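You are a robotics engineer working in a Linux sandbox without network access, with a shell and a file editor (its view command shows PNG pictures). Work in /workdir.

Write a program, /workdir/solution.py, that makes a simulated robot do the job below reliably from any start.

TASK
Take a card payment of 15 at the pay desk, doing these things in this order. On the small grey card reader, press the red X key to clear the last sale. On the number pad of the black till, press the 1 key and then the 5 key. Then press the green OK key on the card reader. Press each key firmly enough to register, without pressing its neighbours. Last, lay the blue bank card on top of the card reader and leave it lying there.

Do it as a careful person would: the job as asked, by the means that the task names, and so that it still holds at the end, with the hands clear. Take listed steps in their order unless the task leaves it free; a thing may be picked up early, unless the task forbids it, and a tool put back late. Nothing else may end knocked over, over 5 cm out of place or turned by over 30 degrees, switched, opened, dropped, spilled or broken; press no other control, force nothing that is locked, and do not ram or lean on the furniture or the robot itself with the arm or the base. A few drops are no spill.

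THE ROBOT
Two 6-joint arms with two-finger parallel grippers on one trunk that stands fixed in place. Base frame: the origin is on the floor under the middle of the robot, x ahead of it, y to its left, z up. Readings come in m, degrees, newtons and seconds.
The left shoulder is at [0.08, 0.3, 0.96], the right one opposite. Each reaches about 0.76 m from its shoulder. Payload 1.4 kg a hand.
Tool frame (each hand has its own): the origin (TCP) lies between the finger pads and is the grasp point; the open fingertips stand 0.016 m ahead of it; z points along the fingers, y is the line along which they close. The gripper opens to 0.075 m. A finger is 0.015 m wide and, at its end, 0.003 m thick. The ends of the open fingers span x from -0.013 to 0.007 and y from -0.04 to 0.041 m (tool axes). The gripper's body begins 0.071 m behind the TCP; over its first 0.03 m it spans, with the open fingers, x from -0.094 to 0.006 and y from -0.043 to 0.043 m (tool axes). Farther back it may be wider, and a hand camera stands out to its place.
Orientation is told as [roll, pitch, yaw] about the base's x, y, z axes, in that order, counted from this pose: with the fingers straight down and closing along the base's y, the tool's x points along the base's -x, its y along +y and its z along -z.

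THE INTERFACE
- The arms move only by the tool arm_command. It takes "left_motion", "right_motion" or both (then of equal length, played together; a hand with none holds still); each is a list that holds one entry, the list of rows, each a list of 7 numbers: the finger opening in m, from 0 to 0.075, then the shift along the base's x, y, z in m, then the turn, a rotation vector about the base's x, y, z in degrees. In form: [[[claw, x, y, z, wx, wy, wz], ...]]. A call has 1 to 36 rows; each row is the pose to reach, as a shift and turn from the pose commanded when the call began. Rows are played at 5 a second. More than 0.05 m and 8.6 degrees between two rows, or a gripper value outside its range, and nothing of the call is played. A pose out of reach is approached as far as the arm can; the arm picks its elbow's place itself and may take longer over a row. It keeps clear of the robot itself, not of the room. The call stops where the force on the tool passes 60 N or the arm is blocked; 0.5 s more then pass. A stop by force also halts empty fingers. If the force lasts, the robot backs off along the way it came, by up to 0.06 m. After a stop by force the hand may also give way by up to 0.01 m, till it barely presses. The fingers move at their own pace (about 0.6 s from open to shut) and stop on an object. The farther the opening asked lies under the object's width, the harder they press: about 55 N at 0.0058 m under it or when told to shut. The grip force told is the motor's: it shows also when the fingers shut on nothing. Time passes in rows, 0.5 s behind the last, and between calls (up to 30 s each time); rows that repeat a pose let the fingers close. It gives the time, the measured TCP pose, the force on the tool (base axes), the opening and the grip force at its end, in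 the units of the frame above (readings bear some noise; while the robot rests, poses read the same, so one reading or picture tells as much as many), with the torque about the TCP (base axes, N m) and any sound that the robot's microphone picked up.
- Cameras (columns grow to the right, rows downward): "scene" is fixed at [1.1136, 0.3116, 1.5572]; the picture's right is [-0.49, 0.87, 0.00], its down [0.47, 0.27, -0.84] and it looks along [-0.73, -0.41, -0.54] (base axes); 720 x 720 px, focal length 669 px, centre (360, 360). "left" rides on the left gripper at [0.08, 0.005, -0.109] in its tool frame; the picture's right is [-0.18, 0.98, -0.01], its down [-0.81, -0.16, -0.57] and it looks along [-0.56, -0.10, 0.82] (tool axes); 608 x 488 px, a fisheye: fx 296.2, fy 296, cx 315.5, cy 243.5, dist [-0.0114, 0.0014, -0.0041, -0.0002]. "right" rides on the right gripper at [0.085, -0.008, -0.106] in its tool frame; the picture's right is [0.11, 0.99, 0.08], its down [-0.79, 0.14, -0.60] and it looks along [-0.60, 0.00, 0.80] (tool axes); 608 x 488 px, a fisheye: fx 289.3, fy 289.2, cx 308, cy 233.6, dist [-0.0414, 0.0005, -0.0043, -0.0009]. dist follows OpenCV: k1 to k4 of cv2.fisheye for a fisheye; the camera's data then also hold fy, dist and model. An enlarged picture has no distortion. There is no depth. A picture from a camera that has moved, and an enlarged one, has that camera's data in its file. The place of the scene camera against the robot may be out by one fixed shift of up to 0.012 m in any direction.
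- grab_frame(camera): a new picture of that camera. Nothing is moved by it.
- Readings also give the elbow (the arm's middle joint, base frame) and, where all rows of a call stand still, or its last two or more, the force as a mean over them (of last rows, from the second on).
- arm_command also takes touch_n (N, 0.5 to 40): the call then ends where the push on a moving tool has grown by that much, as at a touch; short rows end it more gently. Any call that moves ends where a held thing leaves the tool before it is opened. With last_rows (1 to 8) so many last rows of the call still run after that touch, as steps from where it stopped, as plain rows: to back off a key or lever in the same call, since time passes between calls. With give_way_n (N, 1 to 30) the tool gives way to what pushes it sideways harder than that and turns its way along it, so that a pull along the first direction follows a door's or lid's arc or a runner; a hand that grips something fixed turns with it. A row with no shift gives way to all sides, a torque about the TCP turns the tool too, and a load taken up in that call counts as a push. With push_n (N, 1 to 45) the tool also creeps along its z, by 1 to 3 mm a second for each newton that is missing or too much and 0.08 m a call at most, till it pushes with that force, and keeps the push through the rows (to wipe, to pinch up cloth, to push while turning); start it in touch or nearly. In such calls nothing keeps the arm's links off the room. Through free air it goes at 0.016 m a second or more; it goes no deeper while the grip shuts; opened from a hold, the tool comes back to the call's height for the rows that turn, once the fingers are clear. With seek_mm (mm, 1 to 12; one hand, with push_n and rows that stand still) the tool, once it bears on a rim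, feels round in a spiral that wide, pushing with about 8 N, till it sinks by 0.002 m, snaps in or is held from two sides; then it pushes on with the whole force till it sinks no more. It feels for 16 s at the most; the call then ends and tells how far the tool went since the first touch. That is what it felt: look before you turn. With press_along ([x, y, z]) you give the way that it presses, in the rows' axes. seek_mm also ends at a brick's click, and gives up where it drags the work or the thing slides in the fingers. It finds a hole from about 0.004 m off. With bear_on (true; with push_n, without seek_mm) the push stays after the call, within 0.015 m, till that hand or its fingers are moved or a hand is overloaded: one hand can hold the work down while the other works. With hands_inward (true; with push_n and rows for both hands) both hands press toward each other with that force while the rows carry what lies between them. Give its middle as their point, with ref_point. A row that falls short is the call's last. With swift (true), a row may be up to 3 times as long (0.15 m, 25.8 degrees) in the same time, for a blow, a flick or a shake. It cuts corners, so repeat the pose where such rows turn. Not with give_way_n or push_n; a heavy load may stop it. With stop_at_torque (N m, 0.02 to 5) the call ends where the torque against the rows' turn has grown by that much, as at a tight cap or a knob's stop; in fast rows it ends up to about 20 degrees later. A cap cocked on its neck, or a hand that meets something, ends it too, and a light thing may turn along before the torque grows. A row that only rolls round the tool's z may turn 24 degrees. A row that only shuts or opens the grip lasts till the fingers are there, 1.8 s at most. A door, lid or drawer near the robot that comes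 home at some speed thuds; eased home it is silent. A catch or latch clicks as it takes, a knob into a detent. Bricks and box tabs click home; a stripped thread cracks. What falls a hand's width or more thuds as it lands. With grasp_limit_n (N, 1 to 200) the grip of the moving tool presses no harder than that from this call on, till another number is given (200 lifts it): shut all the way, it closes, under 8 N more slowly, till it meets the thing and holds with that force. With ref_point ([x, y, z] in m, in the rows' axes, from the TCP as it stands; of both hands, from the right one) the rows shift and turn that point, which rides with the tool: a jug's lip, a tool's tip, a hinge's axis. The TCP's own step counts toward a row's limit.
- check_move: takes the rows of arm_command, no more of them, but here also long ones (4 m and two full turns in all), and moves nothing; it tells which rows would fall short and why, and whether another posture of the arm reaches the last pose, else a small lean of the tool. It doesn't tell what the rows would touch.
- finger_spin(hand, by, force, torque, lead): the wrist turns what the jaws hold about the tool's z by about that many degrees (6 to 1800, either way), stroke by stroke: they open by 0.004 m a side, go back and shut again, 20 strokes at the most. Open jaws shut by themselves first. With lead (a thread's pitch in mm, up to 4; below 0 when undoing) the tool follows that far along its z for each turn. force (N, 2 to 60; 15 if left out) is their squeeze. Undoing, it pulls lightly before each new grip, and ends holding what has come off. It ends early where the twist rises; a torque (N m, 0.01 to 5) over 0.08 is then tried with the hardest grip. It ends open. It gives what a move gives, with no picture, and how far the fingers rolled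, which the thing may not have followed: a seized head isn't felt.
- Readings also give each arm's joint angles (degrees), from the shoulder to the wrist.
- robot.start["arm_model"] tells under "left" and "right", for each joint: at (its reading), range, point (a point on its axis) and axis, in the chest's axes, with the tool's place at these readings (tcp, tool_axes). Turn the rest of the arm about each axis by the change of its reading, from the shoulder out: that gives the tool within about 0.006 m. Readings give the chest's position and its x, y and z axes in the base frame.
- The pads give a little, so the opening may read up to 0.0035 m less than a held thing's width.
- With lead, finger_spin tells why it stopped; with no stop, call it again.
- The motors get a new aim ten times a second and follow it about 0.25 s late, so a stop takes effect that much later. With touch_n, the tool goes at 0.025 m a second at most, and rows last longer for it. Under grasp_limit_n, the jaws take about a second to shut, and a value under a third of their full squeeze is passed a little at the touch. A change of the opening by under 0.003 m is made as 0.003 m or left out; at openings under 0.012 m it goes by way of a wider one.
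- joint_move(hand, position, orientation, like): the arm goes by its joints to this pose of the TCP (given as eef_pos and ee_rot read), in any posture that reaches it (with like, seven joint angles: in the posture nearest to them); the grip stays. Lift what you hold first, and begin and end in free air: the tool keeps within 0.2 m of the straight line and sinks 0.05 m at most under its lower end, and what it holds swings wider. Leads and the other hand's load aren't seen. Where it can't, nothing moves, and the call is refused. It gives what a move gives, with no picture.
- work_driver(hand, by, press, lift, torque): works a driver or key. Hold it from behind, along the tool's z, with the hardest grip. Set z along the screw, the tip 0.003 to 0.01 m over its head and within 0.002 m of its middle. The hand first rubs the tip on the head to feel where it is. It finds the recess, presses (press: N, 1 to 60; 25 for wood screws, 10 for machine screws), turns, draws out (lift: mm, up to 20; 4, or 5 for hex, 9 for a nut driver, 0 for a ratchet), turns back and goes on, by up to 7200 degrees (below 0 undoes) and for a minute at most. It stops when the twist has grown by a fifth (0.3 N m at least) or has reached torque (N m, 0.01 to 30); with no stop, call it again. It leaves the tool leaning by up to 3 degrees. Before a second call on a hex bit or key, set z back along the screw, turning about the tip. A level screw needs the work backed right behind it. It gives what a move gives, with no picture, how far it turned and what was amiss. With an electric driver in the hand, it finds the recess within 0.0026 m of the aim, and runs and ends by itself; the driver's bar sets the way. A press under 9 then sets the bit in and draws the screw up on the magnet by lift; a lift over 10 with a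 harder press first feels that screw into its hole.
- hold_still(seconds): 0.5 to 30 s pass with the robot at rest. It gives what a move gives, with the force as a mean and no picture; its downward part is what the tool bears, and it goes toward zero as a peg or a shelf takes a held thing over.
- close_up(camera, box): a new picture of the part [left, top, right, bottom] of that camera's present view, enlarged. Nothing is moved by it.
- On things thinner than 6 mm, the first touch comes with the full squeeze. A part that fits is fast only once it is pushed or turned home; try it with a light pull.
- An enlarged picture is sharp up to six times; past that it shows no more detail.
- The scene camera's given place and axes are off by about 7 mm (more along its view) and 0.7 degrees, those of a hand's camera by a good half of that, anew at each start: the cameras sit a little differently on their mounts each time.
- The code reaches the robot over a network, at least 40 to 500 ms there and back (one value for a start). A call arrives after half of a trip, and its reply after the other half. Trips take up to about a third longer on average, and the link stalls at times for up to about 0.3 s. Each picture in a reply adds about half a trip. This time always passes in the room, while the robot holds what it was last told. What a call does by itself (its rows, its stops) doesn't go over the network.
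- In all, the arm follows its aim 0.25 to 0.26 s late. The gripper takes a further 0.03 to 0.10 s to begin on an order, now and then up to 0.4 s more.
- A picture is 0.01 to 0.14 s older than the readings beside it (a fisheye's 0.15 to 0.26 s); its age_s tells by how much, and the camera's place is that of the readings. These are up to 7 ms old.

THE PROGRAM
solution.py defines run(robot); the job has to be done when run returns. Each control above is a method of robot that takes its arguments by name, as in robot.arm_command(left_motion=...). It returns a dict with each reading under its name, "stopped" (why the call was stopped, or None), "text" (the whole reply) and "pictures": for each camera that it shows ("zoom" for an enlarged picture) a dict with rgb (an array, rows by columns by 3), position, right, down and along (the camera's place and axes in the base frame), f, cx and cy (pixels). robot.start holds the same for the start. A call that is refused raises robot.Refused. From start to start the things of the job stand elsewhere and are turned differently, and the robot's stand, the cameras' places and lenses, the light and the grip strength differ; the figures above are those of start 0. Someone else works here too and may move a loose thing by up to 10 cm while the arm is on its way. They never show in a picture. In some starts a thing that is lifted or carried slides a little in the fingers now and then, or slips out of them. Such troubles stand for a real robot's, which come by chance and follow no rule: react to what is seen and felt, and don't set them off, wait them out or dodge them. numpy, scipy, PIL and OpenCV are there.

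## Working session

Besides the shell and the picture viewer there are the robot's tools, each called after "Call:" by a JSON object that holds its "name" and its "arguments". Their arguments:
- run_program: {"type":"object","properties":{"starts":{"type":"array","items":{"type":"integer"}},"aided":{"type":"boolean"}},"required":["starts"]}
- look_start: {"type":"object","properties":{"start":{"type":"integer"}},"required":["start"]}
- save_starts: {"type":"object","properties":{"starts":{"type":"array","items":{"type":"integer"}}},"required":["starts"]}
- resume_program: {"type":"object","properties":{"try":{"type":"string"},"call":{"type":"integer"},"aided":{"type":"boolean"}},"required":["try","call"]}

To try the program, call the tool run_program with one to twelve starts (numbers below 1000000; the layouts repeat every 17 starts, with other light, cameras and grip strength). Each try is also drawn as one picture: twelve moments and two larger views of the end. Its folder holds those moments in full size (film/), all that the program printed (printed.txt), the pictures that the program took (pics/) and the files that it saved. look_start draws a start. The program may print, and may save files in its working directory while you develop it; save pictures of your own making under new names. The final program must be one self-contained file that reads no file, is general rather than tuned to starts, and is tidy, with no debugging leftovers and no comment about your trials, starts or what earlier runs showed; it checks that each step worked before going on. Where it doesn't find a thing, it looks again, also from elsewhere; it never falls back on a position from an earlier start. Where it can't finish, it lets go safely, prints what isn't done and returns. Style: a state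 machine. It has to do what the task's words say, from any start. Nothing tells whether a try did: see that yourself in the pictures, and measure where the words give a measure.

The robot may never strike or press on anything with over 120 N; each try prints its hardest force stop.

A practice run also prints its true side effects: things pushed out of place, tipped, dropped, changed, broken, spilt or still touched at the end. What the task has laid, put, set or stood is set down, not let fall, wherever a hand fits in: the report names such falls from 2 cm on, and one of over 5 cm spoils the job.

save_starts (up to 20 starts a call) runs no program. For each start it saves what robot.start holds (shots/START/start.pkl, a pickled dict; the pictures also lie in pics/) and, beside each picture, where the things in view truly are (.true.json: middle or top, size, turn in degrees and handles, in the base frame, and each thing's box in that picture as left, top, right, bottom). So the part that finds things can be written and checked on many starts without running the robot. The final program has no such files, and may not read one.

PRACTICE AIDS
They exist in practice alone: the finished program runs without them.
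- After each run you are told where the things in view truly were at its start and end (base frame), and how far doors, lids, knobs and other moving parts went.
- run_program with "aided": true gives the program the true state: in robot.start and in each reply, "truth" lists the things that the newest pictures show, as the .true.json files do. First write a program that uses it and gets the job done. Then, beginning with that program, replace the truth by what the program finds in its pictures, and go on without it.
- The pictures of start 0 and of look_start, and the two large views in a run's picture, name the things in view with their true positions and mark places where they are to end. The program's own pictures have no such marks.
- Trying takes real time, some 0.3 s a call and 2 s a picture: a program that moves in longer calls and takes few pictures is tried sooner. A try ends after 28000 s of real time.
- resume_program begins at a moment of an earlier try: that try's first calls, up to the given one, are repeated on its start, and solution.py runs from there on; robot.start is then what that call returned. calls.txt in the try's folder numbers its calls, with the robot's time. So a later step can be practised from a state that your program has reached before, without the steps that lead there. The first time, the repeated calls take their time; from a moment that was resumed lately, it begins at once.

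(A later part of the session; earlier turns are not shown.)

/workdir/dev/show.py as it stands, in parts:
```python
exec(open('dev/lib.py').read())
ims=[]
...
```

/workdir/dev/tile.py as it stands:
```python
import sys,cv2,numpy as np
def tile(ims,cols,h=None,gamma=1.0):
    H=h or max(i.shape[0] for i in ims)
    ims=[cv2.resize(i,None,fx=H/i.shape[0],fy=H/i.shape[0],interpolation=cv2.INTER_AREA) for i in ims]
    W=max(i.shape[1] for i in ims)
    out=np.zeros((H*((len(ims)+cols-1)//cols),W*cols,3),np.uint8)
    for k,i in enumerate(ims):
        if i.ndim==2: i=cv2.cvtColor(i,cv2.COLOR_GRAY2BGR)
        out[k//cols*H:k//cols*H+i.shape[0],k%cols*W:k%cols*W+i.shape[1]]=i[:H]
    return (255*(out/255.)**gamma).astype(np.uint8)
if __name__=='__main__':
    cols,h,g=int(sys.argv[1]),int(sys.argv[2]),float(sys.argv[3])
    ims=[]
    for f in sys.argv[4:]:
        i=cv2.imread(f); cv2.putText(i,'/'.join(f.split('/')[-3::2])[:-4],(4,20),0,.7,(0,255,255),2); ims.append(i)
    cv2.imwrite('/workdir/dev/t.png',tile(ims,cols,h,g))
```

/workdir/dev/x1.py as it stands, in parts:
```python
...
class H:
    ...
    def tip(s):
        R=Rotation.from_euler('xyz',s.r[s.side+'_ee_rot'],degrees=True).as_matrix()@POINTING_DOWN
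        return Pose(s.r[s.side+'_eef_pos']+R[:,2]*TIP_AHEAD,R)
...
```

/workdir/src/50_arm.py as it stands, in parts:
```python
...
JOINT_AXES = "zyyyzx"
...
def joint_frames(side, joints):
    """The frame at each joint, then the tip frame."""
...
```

Call:
{"name": "run_program", "arguments": {"starts": [12,6,7], "aided": true}}

```text
start 12: the program crashed; ended at 67 s after 36 calls; force stops 0; side effects: none; picture: runs/008_start12/film.png
truly, at the start (base frame, m): card reader cancel key middle [0.664, 0.195, 0.917], slid to -0.0 (shut 0.0, open 0.002); till one key middle [0.672, -0.206, 1.053], slid to -0.0 (shut 0.0, open 0.002); till five key middle [0.694, -0.23, 1.061], slid to -0.0 (shut 0.0, open 0.002); card reader enter key middle [0.631, 0.199, 0.917], slid to -0.0 (shut 0.0, open 0.002); bank card middle [0.479, 0.206, 0.893], turned -139.0 degrees; card reader middle [0.638, 0.124, 0.919], turned 172.0 degrees; salad token middle [0.444, 0.395, 0.895], turned 23.0 degrees; salad token middle [0.506, 0.421, 0.895], turned 170.0 degrees; salad token middle [0.441, 0.533, 0.895], turned 104.0 degrees; salad token middle [0.431, 0.601, 0.895], turned 155.0 degrees; card reader five key middle [0.643, 0.165, 0.923], slid to -0.0 (shut 0.0, open 0.002); grow kit middle [0.56, -0.373, 0.608], turned -127.0 degrees; till cash key middle [0.648, -0.35, 1.046], slid to -0.0 (shut 0.0, open 0.002); grow kit middle [0.564, -0.216, 0.608], turned -78.0 degrees; grow kit middle [0.508, 0.117, 0.608], turned -69.0 degrees; till cash drawer middle [0.697, -0.231, 0.929], slid to 0.0 (shut 0.0, open 0.3)
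truly, at the end (base frame, m): card reader cancel key middle [0.664, 0.195, 0.917], slid to -0.0 (shut 0.0, open 0.002); till one key middle [0.672, -0.206, 1.053], slid to -0.0 (shut 0.0, open 0.002); till five key middle [0.694, -0.23, 1.061], slid to -0.0 (shut 0.0, open 0.002); card reader enter key middle [0.631, 0.199, 0.917], slid to -0.0 (shut 0.0, open 0.002); bank card middle [0.479, 0.206, 0.893], turned -139.0 degrees; card reader middle [0.638, 0.124, 0.919], turned 172.0 degrees; card reader five key middle [0.643, 0.165, 0.923], slid to -0.0 (shut 0.0, open 0.002); rubber stamp middle [0.804, 0.283, 0.931], turned -57.0 degrees; salad token middle [0.506, 0.421, 0.895], turned 170.0 degrees; salad token middle [0.444, 0.395, 0.895], turned 23.0 degrees; ink pad middle [0.761, 0.481, 0.9], turned -97.0 degrees; grow kit middle [0.661, 0.128, 0.608], turned -129.0 degrees; grow kit middle [0.508, 0.117, 0.608], turned -69.0 degrees; grow kit middle [0.56, -0.373, 0.608], turned -127.0 degrees; till cash key middle [0.648, -0.35, 1.046], slid to -0.0 (shut 0.0, open 0.002); grow kit middle [0.564, -0.216, 0.608], turned -78.0 degrees
truly, parts that move: card reader cancel key slides from 0 (shut) to 2 (open) mm: -0 at the start, -0 to -0 on the way, -0 at the end; till one key slides from 0 (shut) to 2 (open) mm: -0 at the start, -0 to -0 on the way, -0 at the end; till five key slides from 0 (shut) to 2 (open) mm: -0 at the start, -0 to -0 on the way, -0 at the end; card reader enter key slides from 0 (shut) to 2 (open) mm: -0 at the start, -0 to -0 on the way, -0 at the end; card reader five key slides from 0 (shut) to 2 (open) mm: -0 at the start, -0 to -0 on the way, -0 at the end; till cash key slides from 0 (shut) to 2 (open) mm: -0 at the start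, -0 to -0 on the way, -0 at the end; till cash drawer slides from 0 (shut) to 300 (open) mm: 0 at the start, 0 to 0 on the way, 0 at the end
[ 2.8   0.78 -1.67] 0.5471686
50 [ -6.38  47.25  49.71  43.04   0.34 -60.4 ]
corner [-8.1  12.64 51.99]
corner [-0.35  0.57 22.88]
corner [-1.32 -0.27 25.94]
Traceback (most recent call last):
  File "solution.py", line 528, in run
    v=h.look([170,80,450,360]);g=find_keypad(v,READER,.9,body);body=refine_keypad(v,READER,g);pad=body@READER.pad
                                                                                                  ~~~~^~~~~~~~~~~
TypeError: unsupported operand type(s) for @: 'NoneType' and 'Pose'

start 6: the program ran to its end; ended at 77 s after 56 calls; force stops 0; side effects: none; picture: runs/008_start6/film.png
truly, at the start (base frame, m): card reader cancel key middle [0.494, 0.194, 0.92], slid to -0.0 (shut 0.0, open 0.002); till one key middle [0.658, -0.212, 1.056], slid to -0.0 (shut 0.0, open 0.002); till five key middle [0.683, -0.234, 1.064], slid to -0.0 (shut 0.0, open 0.002); card reader enter key middle [0.461, 0.199, 0.92], slid to -0.0 (shut 0.0, open 0.002); bank card middle [0.332, 0.304, 0.896], turned -164.0 degrees; card reader middle [0.466, 0.124, 0.922], turned 171.0 degrees; salad token middle [0.322, 0.401, 0.898], turned 120.0 degrees; salad token middle [0.327, 0.544, 0.898], turned 162.0 degrees; salad token middle [0.414, 0.511, 0.898], turned -67.0 degrees; salad token middle [0.31, 0.659, 0.898], turned -76.0 degrees; salad token middle [0.445, 0.412, 0.898], turned 164.0 degrees; grow kit middle [0.49, -0.382, 0.619], turned -76.0 degrees; grow kit middle [0.45, -0.082, 0.619], turned -82.0 degrees; index card middle [0.489, 0.702, 0.897], turned -89.0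 degrees; grow kit middle [0.581, -0.253, 0.619], turned -37.0 degrees; till cash key middle [0.65, -0.358, 1.049], slid to -0.0 (shut 0.0, open 0.002)
truly, at the end (base frame, m): card reader cancel key middle [0.492, 0.194, 0.92], slid to -0.0 (shut 0.0, open 0.002); till one key middle [0.658, -0.212, 1.056], slid to -0.0 (shut 0.0, open 0.002); till five key middle [0.683, -0.234, 1.064], slid to -0.0 (shut 0.0, open 0.002); card reader enter key middle [0.46, 0.199, 0.92], slid to -0.0 (shut 0.0, open 0.002); bank card middle [0.332, 0.304, 0.896], turned -164.0 degrees; card reader middle [0.465, 0.124, 0.922], turned 171.0 degrees; card reader five key middle [0.471, 0.164, 0.926], slid to -0.0 (shut 0.0, open 0.002); rubber stamp middle [0.679, 0.31, 0.934], turned -109.0 degrees; salad token middle [0.445, 0.412, 0.898], turned 164.0 degrees; salad token middle [0.322, 0.401, 0.898], turned 120.0 degrees; salad token middle [0.414, 0.511, 0.898], turned -67.0 degrees; grow kit middle [0.49, -0.382, 0.619], turned -76.0 degrees; grow kit middle [0.487, 0.117, 0.619], turned -94.0 degrees; ink pad middle [0.657, 0.519, 0.903], turned -134.0 degrees; grow kit middle [0.45, -0.082, 0.619], turned -82.0 degrees; grow kit middle [0.581, -0.253, 0.619], turned -37.0 degrees
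truly, parts that move: card reader cancel key slides from 0 (shut) to 2 (open) mm: -0 at the start, -0 to 2 on the way, -0 at the end; till one key slides from 0 (shut) to 2 (open) mm: -0 at the start, -0 to -0 on the way, -0 at the end; till five key slides from 0 (shut) to 2 (open) mm: -0 at the start, -0 to -0 on the way, -0 at the end; card reader enter key slides from 0 (shut) to 2 (open) mm: -0 at the start, -0 to -0 on the way, -0 at the end; till cash key slides from 0 (shut) to 2 (open) mm: -0 at the start, -0 to -0 on the way, -0 at the end; card reader five key slides from 0 (shut) to 2 (open) mm: -0 at the start, -0 to -0 on the way, -0 at the end; till cash drawer slides from 0 (shut) to 300 (open) mm: 0 at the start, 0 to 0 on the way, 0 at the end
[-0.52 -4.47 -1.48] 0.13234952
70 [ -8.68  23.77  78.09  58.14  -0.34 -59.07]
corner [-8.5  10.53 50.6 ]
corner [-1.99  1.25 32.89]
corner [-0.37 -0.38 25.48]
corner [-1.54 -2.18 17.22]
corner [-1.24 -2.42 11.74]
0 read [-1.16 -0.5   2.7 ] seen [-1.   -1.15  3.85] F [-0.17  0.12  1.55] [-0.0] []
1 read [ 0.28 -0.73 -1.13] seen [ 0.28 -1.8  -0.06] F [-0.68 -0.54  1.63] [-0.0] []
2 read [ 0.6  -0.76 -2.67] seen [ 0.58 -1.67 -1.28] F [ 1.76 -0.18  1.91] [0.0012] ['heard: click']
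3 read [ 0.32 -0.94 -3.55] seen [ 0.21 -2.02 -2.06] F [-1.5   0.11  3.51] [0.002] []
4.5 read [ 0.39 -0.84 -3.99] seen [ 0.16 -1.96 -2.08] F [ 2.33 -0.16  3.64] [0.002] []
6 read [ 0.77 -0.74 -4.51] seen [ 0.55 -1.77 -2.26] F [ 4.42 -0.22  4.45] [0.002] []
8 read [ 0.84 -0.69 -4.93] seen [ 0.46 -1.92 -2.56] F [-1.45  0.16  9.32] [0.002] []
10 read [ 0.82 -0.62 -5.14] seen [ 0.27 -1.82 -2.55] F [2.88 0.04 9.79] [0.002] []
[]

start 7: the program ran to its end; ended at 88 s after 56 calls; force stops 0; side effects: none; picture: runs/008_start7/film.png
truly, at the start (base frame, m): card reader cancel key middle [0.629, 0.269, 0.923], slid to -0.0 (shut 0.0, open 0.002); till one key middle [0.636, -0.299, 1.06], slid to -0.0 (shut 0.0, open 0.002); till five key middle [0.657, -0.325, 1.067], slid to -0.0 (shut 0.0, open 0.002); card reader enter key middle [0.605, 0.291, 0.923], slid to -0.0 (shut 0.0, open 0.002); bank card middle [0.437, 0.247, 0.899], turned -177.0 degrees; card reader middle [0.568, 0.225, 0.925], turned 138.0 degrees; salad token middle [0.423, 0.386, 0.901], turned -6.0 degrees; salad token middle [0.414, 0.471, 0.901], turned -70.0 degrees; salad token middle [0.509, 0.385, 0.901], turned -154.0 degrees; card reader five key middle [0.595, 0.256, 0.93], slid to -0.0 (shut 0.0, open 0.002); salad token middle [0.545, 0.506, 0.901], turned -107.0 degrees; till cash key middle [0.605, -0.442, 1.053], slid to -0.0 (shut 0.0, open 0.002); salad token middle [0.507, 0.607, 0.901], turned -97.0 degrees; till void key middle [0.673, -0.446, 1.074], slid to -0.0 (shut 0.0, open 0.002)
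truly, at the end (base frame, m): card reader cancel key middle [0.629, 0.269, 0.923], slid to -0.0 (shut 0.0, open 0.002); till one key middle [0.636, -0.299, 1.06], slid to -0.0 (shut 0.0, open 0.002); till five key middle [0.657, -0.325, 1.067], slid to -0.0 (shut 0.0, open 0.002); card reader enter key middle [0.605, 0.291, 0.923], slid to -0.0 (shut 0.0, open 0.002); bank card middle [0.437, 0.247, 0.899], turned -177.0 degrees; card reader middle [0.568, 0.225, 0.925], turned 138.0 degrees; card reader five key middle [0.595, 0.256, 0.93], slid to -0.0 (shut 0.0, open 0.002); salad token middle [0.509, 0.385, 0.901], turned -154.0 degrees; ink pad middle [0.76, 0.426, 0.907], turned -76.0 degrees; rubber stamp middle [0.822, 0.169, 0.938], turned -45.0 degrees; salad token middle [0.423, 0.386, 0.901], turned -6.0 degrees; salad token middle [0.545, 0.506, 0.901], turned -107.0 degrees; salad token middle [0.414, 0.471, 0.901], turned -70.0 degrees; salad token middle [0.507, 0.607, 0.901], turned -97.0 degrees; index card middle [0.612, 0.628, 0.9], turned -83.0 degrees; till cash key middle [0.605, -0.442, 1.053], slid to -0.0 (shut 0.0, open 0.002)
truly, parts that move: card reader cancel key slides from 0 (shut) to 2 (open) mm: -0 at the start, -0 to 2 on the way, -0 at the end; till one key slides from 0 (shut) to 2 (open) mm: -0 at the start, -0 to -0 on the way, -0 at the end; till five key slides from 0 (shut) to 2 (open) mm: -0 at the start, -0 to -0 on the way, -0 at the end; card reader enter key slides from 0 (shut) to 2 (open) mm: -0 at the start, -0 to -0 on the way, -0 at the end; card reader five key slides from 0 (shut) to 2 (open) mm: -0 at the start, -0 to -0 on the way, -0 at the end; till cash key slides from 0 (shut) to 2 (open) mm: -0 at the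 start, -0 to -0 on the way, -0 at the end; till void key slides from 0 (shut) to 2 (open) mm: -0 at the start, -0 to -0 on the way, -0 at the end; bags drawer slides from 0 (shut) to 334 (open) mm: 0 at the start, 0 to 0 on the way, 0 at the end
[ 7.56  0.22 -2.52] 0.7566233
58 [  0.68  44.09  49.62  54.29   0.11 -60.17]
corner [ 1.49 17.5  35.14]
corner [ 4.07  7.08 32.65]
corner [-1.62 -2.98 29.03]
corner [-1.52 -5.63  5.07]
corner [-0.93 -2.01  5.4 ]
0 read [-2.63 -1.56  0.09] seen [-4.5  -4.86  0.75] F [-4.99 -4.73  1.66] [0.0] []
1 read [-2.28 -0.95 -1.14] seen [-4.86 -4.45  0.28] F [-6.8  -6.24  3.15] [0.0009] ['heard: click']
2 read [-1.84 -0.81 -2.55] seen [-4.44 -4.62 -1.11] F [-4.93 -4.42  3.09] [0.0018] ['heard: click']
3 read [-1.92 -1.18 -1.  ] seen [-4.22 -4.93  0.9 ] F [-1.01 -1.29  1.62] [0.0003] []
4.5 read [-1.53 -0.24 -3.6 ] seen [-4.23 -4.69 -1.02] F [-1.05 -1.48  3.57] [0.002] []
6 read [-1.38 -0.52 -4.48] seen [-4.12 -4.64 -1.27] F [4.54 3.21 2.02] [0.002] []
8 read [-1.49 -0.67 -5.5 ] seen [-4.29 -4.38 -1.8 ] F [5.55 4.34 3.55] [0.002] []
10 read [-1.52 -0.9  -5.99] seen [-4.23 -4.41 -1.57] F [1.67 0.54 7.76] [0.002] []
[]
```

```bash
cd /workdir; cat > dev/t3.py <<'E'
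exec(open('dev/lib.py').read())
np.set_printoptions(precision=2)
import importlib.util;print(importlib.util.find_spec('matplotlib'))
for n in(7,):
    L=pickle.load(open(f'runs/008_start{n}/log.pkl','rb'));prev=None
    for i,(tag,q0,aim,q,F,M) in enumerate(L):
        *fr,tip=joint_frames('left',q);tcp=tip([0,0,-.016]);ax=[f.R[:,'xyz'.index(a)] for f,a in zip(fr,JOINT_AXES)]
        tau=-np.array([a@(np.cross(tcp-f.p,F)+M) for a,f in zip(ax,fr)])
        f=lambda v:' '.join('%5.2f'%x for x in v)
        if i>3 and (i<20 or i>27): print(tag[:2],'dcmd',f((aim-prev)[:4]),'| dq',f((q-q0)[:4]),'| lag',f(aim-q),'| tau',f(tau[:4]))
        prev=aim
E
python3 dev/t3.py
```

```text
None
id dcmd -0.35  2.38 -4.16  2.73 | dq -0.24  2.41 -3.21  1.95 | lag -0.15  0.74 -0.32  0.01 -0.16 -0.09 | tau  0.15 -1.80 -2.72 -2.27
id dcmd  0.77  2.06 -6.95  4.86 | dq  0.38  1.38 -5.43  3.74 | lag  0.24  1.43 -1.84  1.13  0.19  0.47 | tau  0.50 -1.65 -2.63 -2.40
id dcmd -1.40  3.84 -7.90  4.24 | dq -1.01  4.84 -9.80  5.46 | lag -0.15  0.43  0.06 -0.10 -0.00 -0.45 | tau  0.28 -1.69 -2.65 -2.72
id dcmd  1.09 -9.42 21.22 -12.37 | dq  0.70 -7.86 20.41 -11.60 | lag  0.23 -1.13  0.87 -0.87 -0.34  0.23 | tau -0.06  1.32  2.75  2.44
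id dcmd -0.99  5.94 -16.41 10.51 | dq -0.45  4.17 -15.23  9.48 | lag -0.30  0.64 -0.31  0.16  0.53  0.29 | tau -0.04 -1.62 -2.59 -2.51
id dcmd  0.44 -2.69 10.08 -7.88 | dq  0.14 -1.20  9.47 -7.37 | lag  0.00 -0.85  0.31 -0.35 -0.06  0.41 | tau -0.36  1.07  2.28  2.17
id dcmd  1.76  0.36 -5.05  4.86 | dq  1.48 -0.55 -3.17  3.35 | lag  0.29  0.06 -1.56  1.16 -0.39  0.27 | tau -0.05  0.71  1.73  1.79
id dcmd -2.23 -2.48  7.71 -6.28 | dq -1.65 -1.19  5.46 -4.44 | lag -0.29 -1.22  0.69 -0.68  0.27 -0.09 | tau -0.78  1.36  2.85  2.65
id dcmd  2.34 -0.05 -2.77  4.81 | dq  1.82 -0.92 -0.89  3.40 | lag  0.23 -0.36 -1.19  0.74 -0.50  0.12 | tau  0.16 -0.89 -0.49 -0.04
id dcmd -2.49 -1.71  5.51 -5.80 | dq -2.10 -0.93  3.63 -4.53 | lag -0.17 -1.14  0.69 -0.53  0.17 -0.09 | tau -0.51  1.11  2.38  2.16
id dcmd  0.05 -0.05  2.07 -1.80 | dq  0.07 -0.53  2.94 -2.35 | lag -0.18 -0.67 -0.18  0.03  0.32 -0.52 | tau -0.41  0.79  2.22  2.10
id dcmd  2.47  0.05 -1.86  2.82 | dq  2.12 -0.03 -2.34  2.75 | lag  0.17 -0.59  0.30  0.09 -0.17 -0.07 | tau  0.47 -0.71 -0.78 -0.49
id dcmd -0.35  2.32 -4.91  2.54 | dq -0.09  1.13 -4.52  2.73 | lag -0.08  0.60 -0.09 -0.10  0.34  0.06 | tau  0.54 -1.51 -2.90 -2.66
id dcmd -1.37  6.10 -12.39  6.01 | dq -1.27  6.31 -12.52  5.91 | lag -0.18  0.39  0.05 -0.00  0.22 -0.13 | tau -0.41  0.33  0.21  0.08
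id dcmd  0.37 -8.28 15.51 -8.50 | dq  0.08 -6.66 14.82 -7.73 | lag  0.11 -1.23  0.74 -0.78  0.17  0.33 | tau -0.02  0.91  2.17  2.07
id dcmd  0.57  8.39 -12.28  6.48 | dq  0.44  5.54 -9.44  4.50 | lag  0.24  1.62 -2.10  1.21  0.13 -0.07 | tau  0.40 -1.69 -2.72 -2.52
 dcmd  1.37  7.56 -14.57  6.62 | dq  0.97  7.12 -13.92  7.10 | lag  0.24  0.60  0.12 -0.76 -0.31  0.09 | tau  0.17  0.92  0.24 -0.40
 dcmd  0.24  1.58 -0.66 -1.62 | dq  0.39 -0.10  2.20 -3.49 | lag  0.09  2.28 -2.74  1.11 -0.07 -0.13 | tau -0.07  0.74  0.33 -0.06
 dcmd -0.36 -5.42 13.64 -7.53 | dq -0.09 -3.64 12.96 -7.79 | lag -0.19  0.50 -2.05  1.37  0.27 -0.49 | tau -0.66  0.55  1.40  1.70
 dcmd -0.34 -3.93  6.78 -3.68 | dq -0.36 -2.58  4.79 -2.09 | lag -0.16 -0.85 -0.07 -0.22  0.07 -0.30 | tau -0.48 -0.28  0.02  0.22
 dcmd -0.04 -2.59  5.34 -3.70 | dq -0.11 -2.01  4.07 -3.10 | lag -0.09 -1.43  1.20 -0.82 -0.07 -0.09 | tau -0.28  1.18  2.64  2.78
pr dcmd -0.10 -0.67  2.84 -2.17 | dq -0.10 -0.57  2.40 -1.83 | lag -0.09 -1.53  1.64 -1.16 -0.07 -0.09 | tau -0.46  0.83  1.63  1.58
pr dcmd -0.05  0.41  0.26  0.17 | dq -0.05 -0.66  1.54 -1.01 | lag -0.10 -0.46  0.35  0.02 -0.07  0.01 | tau -0.62  1.66  2.58  2.24
pr dcmd -0.05  0.41  0.26  0.17 | dq  0.01 -0.08  0.42 -0.26 | lag -0.16  0.02  0.19  0.44  0.04 -0.07 | tau -0.50  1.72  2.21  1.75
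pr dcmd -0.05  0.41  0.26  0.17 | dq  0.02  0.18 -0.67  0.45 | lag -0.23  0.25  1.12  0.17  0.02 -0.03 | tau -0.37  0.93  0.88  0.57
pr dcmd -0.08  0.61  0.39  0.25 | dq -0.10 -0.45  1.35 -0.82 | lag -0.21  1.30  0.16  1.24 -0.01  0.21 | tau -0.51  1.89  1.48  0.69
pr dcmd -0.08  0.61  0.39  0.25 | dq  0.03  0.20 -0.21  0.14 | lag -0.33  1.71  0.76  1.35  0.11  0.38 | tau -0.25  1.03 -0.29 -1.02
pr dcmd -0.11  0.81  0.52  0.34 | dq -0.03  0.14 -0.07 -0.03 | lag -0.41  2.38  1.34  1.73  0.18  0.39 | tau -0.24  1.86 -0.02 -1.19
pr dcmd -0.11  0.81  0.52  0.34 | dq  0.02  0.26 -0.40  0.23 | lag -0.54  2.94  2.26  1.84  0.34  0.40 | tau -0.91  4.15  2.33  0.37
 dcmd  0.65  5.32 -31.37 17.71 | dq  0.04  7.39 -26.07 18.25 | lag  0.07  0.87 -3.04  1.30 -0.20 -0.13 | tau  0.36  0.45  0.08 -0.24
```

```bash
cd /workdir && ls . src dev runs && cat src/10_base.py src/20_fingers.py
```

```text
.:
dev
pics
runs
shots
solution.py
src
start0

dev:
base0.py
err.pkl
fing.py
fing2.py
geo.py
lib.py
m.py
m0.png
m1.png
m2.png
m3.png
m4.png
rect0.py
show.py
t.png
t1.py
t2.py
t3.py
tile.py
x1.py

runs:
002_start0
003_start4
004_start10
004_start6
005_start0
005_start12
005_start14
005_start16
005_start6
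005_start7
006_start2
007_start2
008_start12
008_start6
008_start7

src:
10_base.py
20_fingers.py
30_keypads.py
50_arm.py
from dataclasses import dataclass
from itertools import product

import cv2
import numpy as np
from scipy import ndimage
from scipy.optimize import least_squares
from scipy.spatial.transform import Rotation

UP = np.array([0.0, 0.0, 1.0])


class Failure(Exception):
    """A step did not work."""


# ---------------------------------------------------------------- geometry

def rot(axis, degrees):
    c, s = np.cos(np.radians(degrees)), np.sin(np.radians(degrees))
    return np.array({"x": [[1, 0, 0], [0, c, -s], [0, s, c]],
                     "y": [[c, 0, s], [0, 1, 0], [-s, 0, c]],
                     "z": [[c, -s, 0], [s, c, 0], [0, 0, 1]]}[axis])


def from_rotvec(degrees):
    return Rotation.from_rotvec(degrees, degrees=True).as_matrix()


def to_rotvec(matrix):
    return Rotation.from_matrix(matrix).as_rotvec(degrees=True)


def norm(v):
    return np.linalg.norm(v, axis=-1)


def unit(v):
    return v / np.maximum(norm(v), 1e-12)[..., None]


def heading(v):
    return np.degrees(np.arctan2(v[1], v[0]))


def wrap(degrees, period=360):
    return (degrees + period / 2) % period - period / 2


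def plane_grid(box, step):
    """Points of the plane z = 0 inside box (x0, x1, y0, y1), as rows by columns."""
    x0, x1, y0, y1 = box
    x, y = np.meshgrid(x0 + step * np.arange(round((x1 - x0) / step) + 1),
                       y0 + step * np.arange(round((y1 - y0) / step) + 1))
    return np.stack([x, y, np.zeros_like(x)], -1)


@dataclass
class Pose:
    p: np.ndarray
    R: np.ndarray

    def __call__(self, points):
        return np.asarray(points, float) @ self.R.T + self.p

    def __matmul__(self, other):
        return Pose(self(other.p), self.R @ other.R)

    def local(self, points):
        return (np.asarray(points, float) - self.p) @ self.R

    def inverse(self):
        return Pose(-self.p @ self.R, self.R.T)

    def shifted(self, by):
        return Pose(self.p + by, self.R)

    def turned(self, turn, about):
        return Pose(about + turn @ (self.p - about), turn @ self.R)

    @property
    def yaw(self):
        return heading(self.R[:, 0])


def upright(p, yaw):
    return Pose(np.array(p, float), rot("z", yaw))


# ---------------------------------------------------------------- pictures

class View:
    """A picture with its camera. For a hand camera, tip is the pose of that hand's fingertips."""

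    def __init__(self, picture):
        self.rgb = np.ascontiguousarray(picture["rgb"]).astype(np.float32)
        axes = np.column_stack([picture[k] for k in ("right", "down", "along")])
        self.camera = Pose(np.array(picture["position"], float), Rotation.from_matrix(axes).as_matrix())
        self.focal = np.array([picture["f"], picture.get("fy", picture["f"])], float)
        self.centre = np.array([picture["cx"], picture["cy"]], float) - 0.5
        self.fisheye = np.array(picture["dist"], float) if picture.get("model") == "fisheye" else None
        self.size = np.array(self.rgb.shape[1::-1])
        self.tip = None
        self.opening = 0.0

    def _bend(self, angle):
        return np.polyval([*self.fisheye[::-1], 1.0], angle ** 2)

    def project(self, points):
        c = self.camera.local(points)
        if self.fisheye is None:
            scale = 1 / np.maximum(c[..., 2], 1e-4)
        else:
            radius = np.maximum(norm(c[..., :2]), 1e-9)
            angle = np.minimum(np.arctan2(radius, c[..., 2]), 1.5)
            scale = angle * self._bend(angle) / radius
        return c[..., :2] * scale[..., None] * self.focal + self.centre

    def rays(self, pixels):
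        xy = (np.asarray(pixels, float) - self.centre) / self.focal
        if self.fisheye is not None:
            angle = radius = np.clip(norm(xy), 1e-9, 1.25)
            for _ in range(6):
                angle = radius / self._bend(angle)
            xy = unit(xy) * np.tan(np.minimum(angle, 1.5))[..., None]
        return unit(np.concatenate([xy, np.ones_like(xy[..., :1])], -1)) @ self.camera.R.T

    def hit(self, pixels, point, normal=UP):
        """Where the rays of these pixels meet the plane through point."""
        rays = self.rays(pixels)
        reach = ((point - self.camera.p) @ normal) / np.minimum(rays @ normal, -1e-3)
        return self.camera.p + rays * reach[..., None]

    def sees(self, points):
        """Which points lie inside the picture and are not hidden by the camera's own hand."""
        pixels = self.project(points)
        seen = np.all((pixels > 1) & (pixels < self.size - 2), axis=-1)
        if self.fisheye is not None:
            seen &= norm((pixels - self.centre) / self.focal) < 1.0
        if self.tip is not None:
            eye = self.tip.local(self.camera.p)
            ray = self.tip.local(points) - eye
            share = (FINGER_FACE - eye[0]) / np.minimum(ray[..., 0], -1e-6)
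            side, back = np.abs(eye[1] + share * ray[..., 1]), -eye[2] - share * ray[..., 2]
            gap = self.opening / 2
            finger = (back > -0.0005) & (side < gap + finger_thickness(back) + 0.0003) \
                & (side > gap * (1 - back / 0.09) - 0.003)
            seen &= ~((share < 1) & (finger | (back > 0.058)))
        return seen

    def sample(self, points, image=None):
        pixels = self.project(points).astype(np.float32)
        return cv2.remap(self.rgb if image is None else image, pixels[..., 0], pixels[..., 1],
                         cv2.INTER_LINEAR, borderMode=cv2.BORDER_REPLICATE)


def log_grey(rgb):
    return np.log(rgb.mean(-1) + 12)


def blur(image, sigma):
    return cv2.GaussianBlur(image, (0, 0), sigma)


def blobs(mask, least):
    """The pixels (column, row) of each patch of a mask with at least that area, largest first."""
    count, labels, stats, _ = cv2.connectedComponentsWithStats(mask.astype(np.uint8))
    for i in sorted(range(1, count), key=lambda i: -stats[i, 4]):
        x, y, w, h, area = stats[i]
        if area >= least:
            yield np.argwhere(labels[y:y + h, x:x + w] == i)[:, ::-1] + [x, y]


# ---------------------------------------------------------------- the fingers
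# A hand's pose is that of its tip frame: tool axes, origin in the middle of the fingers' ends.

TIP_AHEAD = 0.016
FINGER_FACE = 0.0065
CORNER = np.array([0.0052, 0.0, 0.0])


def finger_thickness(back):
    return np.interp(back, [0.0, 0.027, 0.07], [0.0029, 0.0075, 0.026])


def finger_outline(opening):
    """Points on the outline of the fingertips as their camera sees it, and the outward directions."""
    back = np.linspace(0.003, 0.021, 10)
    points, outward = [], []
    for side in (-1, 1):
        points += [[FINGER_FACE, side * (opening / 2 + finger_thickness(b)), -b] for b in back]
        outward += [[0, side, 0]] * len(back)
        points += [[FINGER_FACE, side * (opening / 2 + y), -0.001] for y in (0.0012, 0.0016, 0.002)]
        outward += [[0, 0, 1.7]] * 3
    return np.array(points), np.array(outward)


def camera_shift(views):
    """How far a hand's camera sits from its given place (tool axes), and how clearly its fingers show."""
    ray = unit(-views[0].tip.local(views[0].camera.p))
    across = unit(np.cross(ray, [0, 1, 0]))
    axes = np.array([np.cross(across, ray), across, ray])
    greys = [blur(log_grey(view.rgb), 1.0) for view in views]
    shift, clarity = np.zeros(3), 0.0
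    for spans, counts, gap in (((0.012, 0.012, 0.021), (49, 35, 29), 0.0006),
                               ((0.0008, 0.0012, 0.003), (13, 17, 17), 0.0003)):
        shifts = shift + np.array(list(product(*map(np.linspace, np.negative(spans), spans, counts)))) @ axes
        parts = []
        for view, grey in zip(views, greys):
            points, outward = finger_outline(view.opening)
            step = np.concatenate([view.sample(view.tip(points + gap * outward - some[:, None]), grey)
                                   - view.sample(view.tip(points - gap * outward - some[:, None]), grey)
                                   for some in np.array_split(shifts, 4)])
            parts.append([np.tanh(step[:, part] / 0.6).mean(1)
                          for part in (outward[:, 1] < 0, outward[:, 1] > 0, outward[:, 2] > 0)])
        parts = np.mean(parts, 0)
        best = parts.sum(0).argmax()
        shift, clarity = shifts[best], parts[:, best].min()
    return shift, clarity
```

```bash
cd /workdir && cat src/30_keypads.py src/50_arm.py
```

```text
# ---------------------------------------------------------------- keypads

@dataclass
class Device:
    """A thing with a keypad. Its own frame stands upright on the counter, y pointing up the keypad."""
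    name: str
    pad: Pose           # plane of the key tops
    keys: dict          # label: (column, row)
    pitch: float
    key_size: float
    red: str
    green: str
    light_keys: bool
    panels: list        # (x0, x1, y0, y1, brightness) round the keys; the first spans them all
    solids: list        # (x0, x1, y0, y1, height at y0, height at y1)

    def key(self, label):
        return np.array([*self.keys[label], 0]) * self.pitch

    def drawing(self, step):
        """Brightness and redness of the keypad as seen square on."""
        x, y, _ = np.moveaxis(plane_grid(self.panels[0][:4], step), -1, 0)

        def cover(x0, x1, y0, y1):
            return (np.clip(np.minimum(x - x0, x1 - x) / step + 0.5, 0, 1)
                    * np.clip(np.minimum(y - y0, y1 - y) / step + 0.5, 0, 1))[..., None]

        layers = [(panel[:4], (panel[4], 0)) for panel in self.panels]
        for label in self.keys:
            middle = np.repeat(self.key(label)[:2], 2)
            hue = (label == self.red) - (label == self.green)
            layers.append((middle + np.array([-1, 1, -1, 1]) * 0.5 * self.key_size,
                           (0.55 if hue else float(self.light_keys), hue)))
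            layers.append((middle + np.array([-0.15, 0.15, -0.25, 0.25]) * self.key_size,
                           (0.55 if self.light_keys else 0.9, 0.6 * hue)))
        image = np.zeros((*x.shape, 2)) + layers[0][1]
        for box, value in layers:
            image += cover(*box) * (value - image)
        return image.astype(np.float32)


def key_grid(rows, first_column):
    return {label: (first_column + column, row)
            for row, line in enumerate(rows) for column, label in enumerate(line.split()) if label != "."}


READER = Device(
    name="card reader", pad=Pose(np.array([0, -0.074, 0.0261]), rot("x", 10.8)),
    keys=key_grid(["X 0 OK", "7 8 9", "4 5 6", "1 2 3"], -1),
    pitch=0.0165, key_size=0.0135, red="X", green="OK", light_keys=False,
    panels=[(-0.036, 0.036, -0.009, 0.114, 1.0), (-0.031, 0.031, 0.061, 0.103, -0.2),
            (-0.021, 0.021, 0.074, 0.087, 0.8)],
    solids=[(-0.04, 0.04, -0.085, 0.03, 0.024, 0.044), (-0.04, 0.04, 0.03, 0.085, 0.051, 0.053)])

TILL = Device(
    name="till", pad=Pose(np.array([0, 0, 0.155]), rot("x", 17.7)),
    keys=key_grid(["0 00 C . g h CASH", "1 2 3 . e f SUB", "4 5 6 . c d CARD", "7 8 9 . a b VOID"], -1),
    pitch=0.024, key_size=0.02, red="VOID", green="CASH", light_keys=True,
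    panels=[(-0.054, 0.144, -0.027, 0.09, 0.0)],
    solids=[(-0.19, 0.19, -0.15, 0.15, 0.107, 0.203), (-0.19, 0.19, 0.15, 0.28, 0.24, 0.24),
            (-0.08, 0.08, -0.175, -0.15, 0.07, 0.07)])


def redness(rgb):
    """Above zero where a colour is red, below zero where it is green."""
    r, g, b = np.moveaxis(rgb, -1, 0)
    return (np.maximum(r - np.maximum(g, b), 0) - 1.5 * np.maximum(g - np.maximum(r, 0.9 * b), 0)) \
        / (rgb.max(-1) + 25)


def masked_correlation(image, seen, template):
    """Normalised correlation at each place of the template, over the seen pixels only, and their share."""
    def total(a, b):
        return cv2.matchTemplate(a.astype(np.float32), b.astype(np.float32), cv2.TM_CCORR)

    ones = np.ones_like(template)
    image = (image - image.mean()) * seen
    count = np.maximum(total(seen, ones), 1)
    mean_i, mean_t = total(image, ones) / count, total(seen, template) / count
    var_i = total(image ** 2, ones) / count - mean_i ** 2
    var_t = total(seen, template ** 2) / count - mean_t ** 2
    covariance = total(image, template) / count - mean_i * mean_t
    return covariance / np.sqrt(np.maximum(var_i, 2e-4) * np.maximum(var_t, 4e-3)), count / ones.size


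def match_keypad(view, device, guess, reach, yaws=(0,), heights=(0,)):
    """The best fit of the keypad's drawing within reach of a guessed pose: (score, pose)."""
    step = device.pitch / 12
    x0, x1, y0, y1 = device.panels[0][:4]
    grid = plane_grid((x0 - reach, x1 + reach, y0 - reach, y1 + reach), step)
    drawing = blur(device.drawing(step), 0.9)
    pattern = drawing[..., 0] - blur(drawing[..., 0], 7)
    best = (0.0, guess)
    for yaw, height in product(yaws, heights):
        body = guess.turned(rot("z", yaw), guess(device.pad.p))
        ray = body(device.pad.p) - view.camera.p
        body = body.shifted(ray * height / ray[2])
        pad = body @ device.pad
        seen = view.sees(pad(grid)).astype(np.float32)
        patch = blur(view.sample(pad(grid)), 0.9)
        grey = log_grey(patch)
        grey -= blur(grey * seen, 7) / (blur(seen, 7) + 1e-3)
        shape, share = masked_correlation(grey, seen, pattern)
        colour, _ = masked_correlation(redness(patch), seen, drawing[..., 1])
        score = (0.65 * shape + 0.35 * colour) * np.minimum(share / 0.4, 1)
        row, column = np.unravel_index(score.argmax(), score.shape)
        if score[row, column] > best[0]:
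            best = (score[row, column], body.shifted(pad.R @ [column * step - reach, row * step - reach, 0]))
    return best


def key_glyphs(view, device, pad, slack):
    """Labels of the keys whose lettering shows, and the pixel of each lettering's middle."""
    step = device.pitch / 60
    half = 0.55 * device.pitch
    grid = plane_grid((-half, half, -half, half), step)
    inner = np.abs(grid).max(-1) < 0.4 * device.key_size
    stroke = cv2.getStructuringElement(cv2.MORPH_ELLIPSE, (13, 13))
    labels, pixels = [], []
    for label in device.keys:
        points = pad(grid + device.key(label))
        if len(label) > 2 or not view.sees(points[inner]).all():
            continue
        grey = blur(view.sample(points).min(-1), 0.8)
        ink = cv2.morphologyEx(grey, cv2.MORPH_BLACKHAT if device.light_keys else cv2.MORPH_TOPHAT, stroke)
        strength = np.percentile(ink[inner], 97)
        parts = [grid[b[:, 1], b[:, 0]] for b in blobs(ink > max(0.5 * strength, 6), 25)]
        parts = [p for p in parts if np.abs(p.mean(0)).max() < slack * device.key_size
                 and np.ptp(p, axis=0).max() < 0.85 * device.key_size]
        if parts:
            low, high = np.vstack(parts).min(0), np.vstack(parts).max(0)
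            if 0.28 < (high - low)[1] / device.key_size < 0.75:
                labels.append(label)
                pixels.append(view.project(pad((low + high) / 2 + device.key(label))))
    return labels, np.array(pixels)


def fit_pose(view, guess, points, pixels, noise, tilt_doubt):
    """Pose near the guess that puts these points on these pixels, and how far each is off in metres."""
    middle = guess(points.mean(0))
    rays = view.rays(pixels)
    distance = norm(middle - view.camera.p)

    def pose(x):
        return guess.turned(from_rotvec(x[3:]), middle).shifted(x[:3])

    def misses(x):
        return (unit(pose(x)(points) - view.camera.p) - rays) * distance

    def residuals(x):
        return np.r_[misses(x).ravel() / noise, x[:3] / 0.05, x[3:5] / tilt_doubt, x[5] / 30]

    x = least_squares(residuals, np.zeros(6), loss="soft_l1", x_scale=[0.001] * 3 + [1] * 3).x
    return pose(x), norm(misses(x))


def refine_keypad(view, device, guess):
    """The device's exact pose from the lettering of its keys, or None."""
    body = guess
    for slack in (0.4, 0.33, 0.33, 0.3):
        labels, pixels = key_glyphs(view, device, body @ device.pad, slack)
        if len(labels) < 4:
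            return None
        points = device.pad([device.key(label) for label in labels])
        body, misses = fit_pose(view, guess, points, pixels, 0.00012, 4.0)
    good = misses < 0.035 * device.pitch
    return body if good.sum() >= max(6, 0.7 * len(good)) else None


def keypad_guesses(view, device, height):
    """Poses at which a red and a green patch of the picture would be the device's red and green key."""
    hue = redness(blur(view.rgb, 0.8))
    model = device.pad([device.key(device.red), device.key(device.green)])
    spots = []
    for sign, key in zip((1, -1), model):
        found = []
        for level in (0.1, 0.25):
            mask = cv2.morphologyEx((sign * hue > level).astype(np.uint8), cv2.MORPH_CLOSE, np.ones((3, 3)))
            for blob in blobs(mask, 4):
                points = view.hit(blob, UP * (height + key[2]))
                middle = points.mean(0)
                if (0.3 < norm(np.ptp(points, axis=0)) / device.key_size < 3.5 and within_reach(middle)
                        and all(norm(middle - other) > 0.004 for other in found)):
                    found.append(middle)
        spots.append(found)
    for red, green in product(*spots):
        if 0.7 < norm(green - red) / norm(model[1] - model[0]) < 1.4:
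            body = upright(np.zeros(3), heading(green - red) - heading(model[1] - model[0]))
            yield body.shifted((red + green) / 2 - body(model.mean(0)))


def within_reach(point):
    return 0.2 < point[0] < 0.95 and -0.7 < point[1] < 0.85


def find_keypad(view, device, height, expected=None):
    """Rough pose of the device in a picture: near where it is expected, else by its coloured keys."""
    fits = [(0.0, None)]
    if expected is not None:
        fits.append(match_keypad(view, device, expected, 0.045, (-5, 0, 5), (-0.012, 0, 0.012)))
    if fits[-1][0] < 0.6:
        fits += [match_keypad(view, device, guess, 0.01, (-12, -6, 0, 6, 12))
                 for guess in keypad_guesses(view, device, height)]
    score, body = max(fits, key=lambda fit: fit[0])
    if score > 0.25:
        depth = 0.04 * (view.camera.p[2] - body(device.pad.p)[2])
        score, body = match_keypad(view, device, body, 0.008, (-3, -1.5, 0, 1.5, 3),
                                   (0,) if view.tip is None else depth * np.arange(-2, 3))
    DEBUG['score'] = score
    return body if score > 0.42 else None


# ---------------------------------------------------------------- arm kinematics
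# Joints, in degrees: base yaw, shoulder, elbow, wrist pitch, wrist yaw, roll.

ARM_BASE = {"left": np.array([0.06, 0.3, 0.96]), "right": np.array([0.06, -0.3, 0.96])}
JOINT_AXES = "zyyyzx"
LINKS = np.array([[0.02, 0, 0], [0, 0, 0.264], [0.245, 0, 0.06], [0.074, 0, 0], [0, 0, 0],
                  [0.1663 + TIP_AHEAD, 0, -0.044]])
JOINT_ZERO = np.array([0, 0, 90, 0, 0, 0])
JOINT_LOW = np.array([-100, -45, 32, -85, -82, -113])
JOINT_HIGH = np.array([100, 105, 160, 85, 82, 113])
POINTING_AHEAD = rot("y", 90)
POINTING_DOWN = rot("y", 180)


def joint_frames(side, joints):
    """The frame at each joint, then the tip frame."""
    frames, p, R = [], ARM_BASE[side], np.eye(3)
    for axis, angle, link in zip(JOINT_AXES, joints - JOINT_ZERO, LINKS):
        R = R @ rot(axis, angle)
        frames.append(Pose(p, R))
        p = p + R @ link
    return frames + [Pose(p, R @ POINTING_AHEAD)]


def forward(side, joints):
    return joint_frames(side, joints)[-1]


def inverse(side, tip):
    """Joints for a tip pose; beyond reach the elbow comes out straight, which reachable() rejects."""
    R = tip.R @ POINTING_AHEAD.T
    wrist = tip.p - R @ LINKS[5] - ARM_BASE[side]
    base = heading(wrist)
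    R, wrist = rot("z", -base) @ R, rot("z", -base) @ wrist
    pitch, roll = heading((R[0, 0], -R[2, 0])), heading((R[1, 1], -R[1, 2]))
    yaw = np.degrees(np.arcsin(np.clip(R[1, 0], -1, 1)))
    span = wrist - LINKS[0] - rot("y", pitch) @ LINKS[3]
    upper, fore = norm(LINKS[1]), norm(LINKS[2])
    bend = np.arccos(np.clip((span @ span - upper ** 2 - fore ** 2) / (2 * upper * fore), -1, 1))
    shoulder = heading(span[::-2]) - heading((upper + fore * np.cos(bend), fore * np.sin(bend)))
    elbow = np.degrees(bend) + heading(LINKS[2][::2])
    return np.array([base, shoulder, elbow, wrap(pitch - shoulder - elbow + 90), yaw, roll])


def reachable(joints, margin=0.0):
    return bool(np.all(joints > JOINT_LOW + margin) and np.all(joints < JOINT_HIGH - margin))


def jacobian(side, joints):
    """Shift of the tip for each radian of each joint, one joint a row."""
    *frames, tip = joint_frames(side, joints)
    return np.array([np.cross(f.R[:, "xyz".index(axis)], tip.p - f.p) for f, axis in zip(frames, JOINT_AXES)])


def attitude(bearing, dip, roll):
    """Tool axes with the fingers toward bearing and dip below level; at roll 0 the camera is beneath them."""
    return rot("z", bearing) @ rot("y", dip) @ rot("x", roll) @ POINTING_AHEAD
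```

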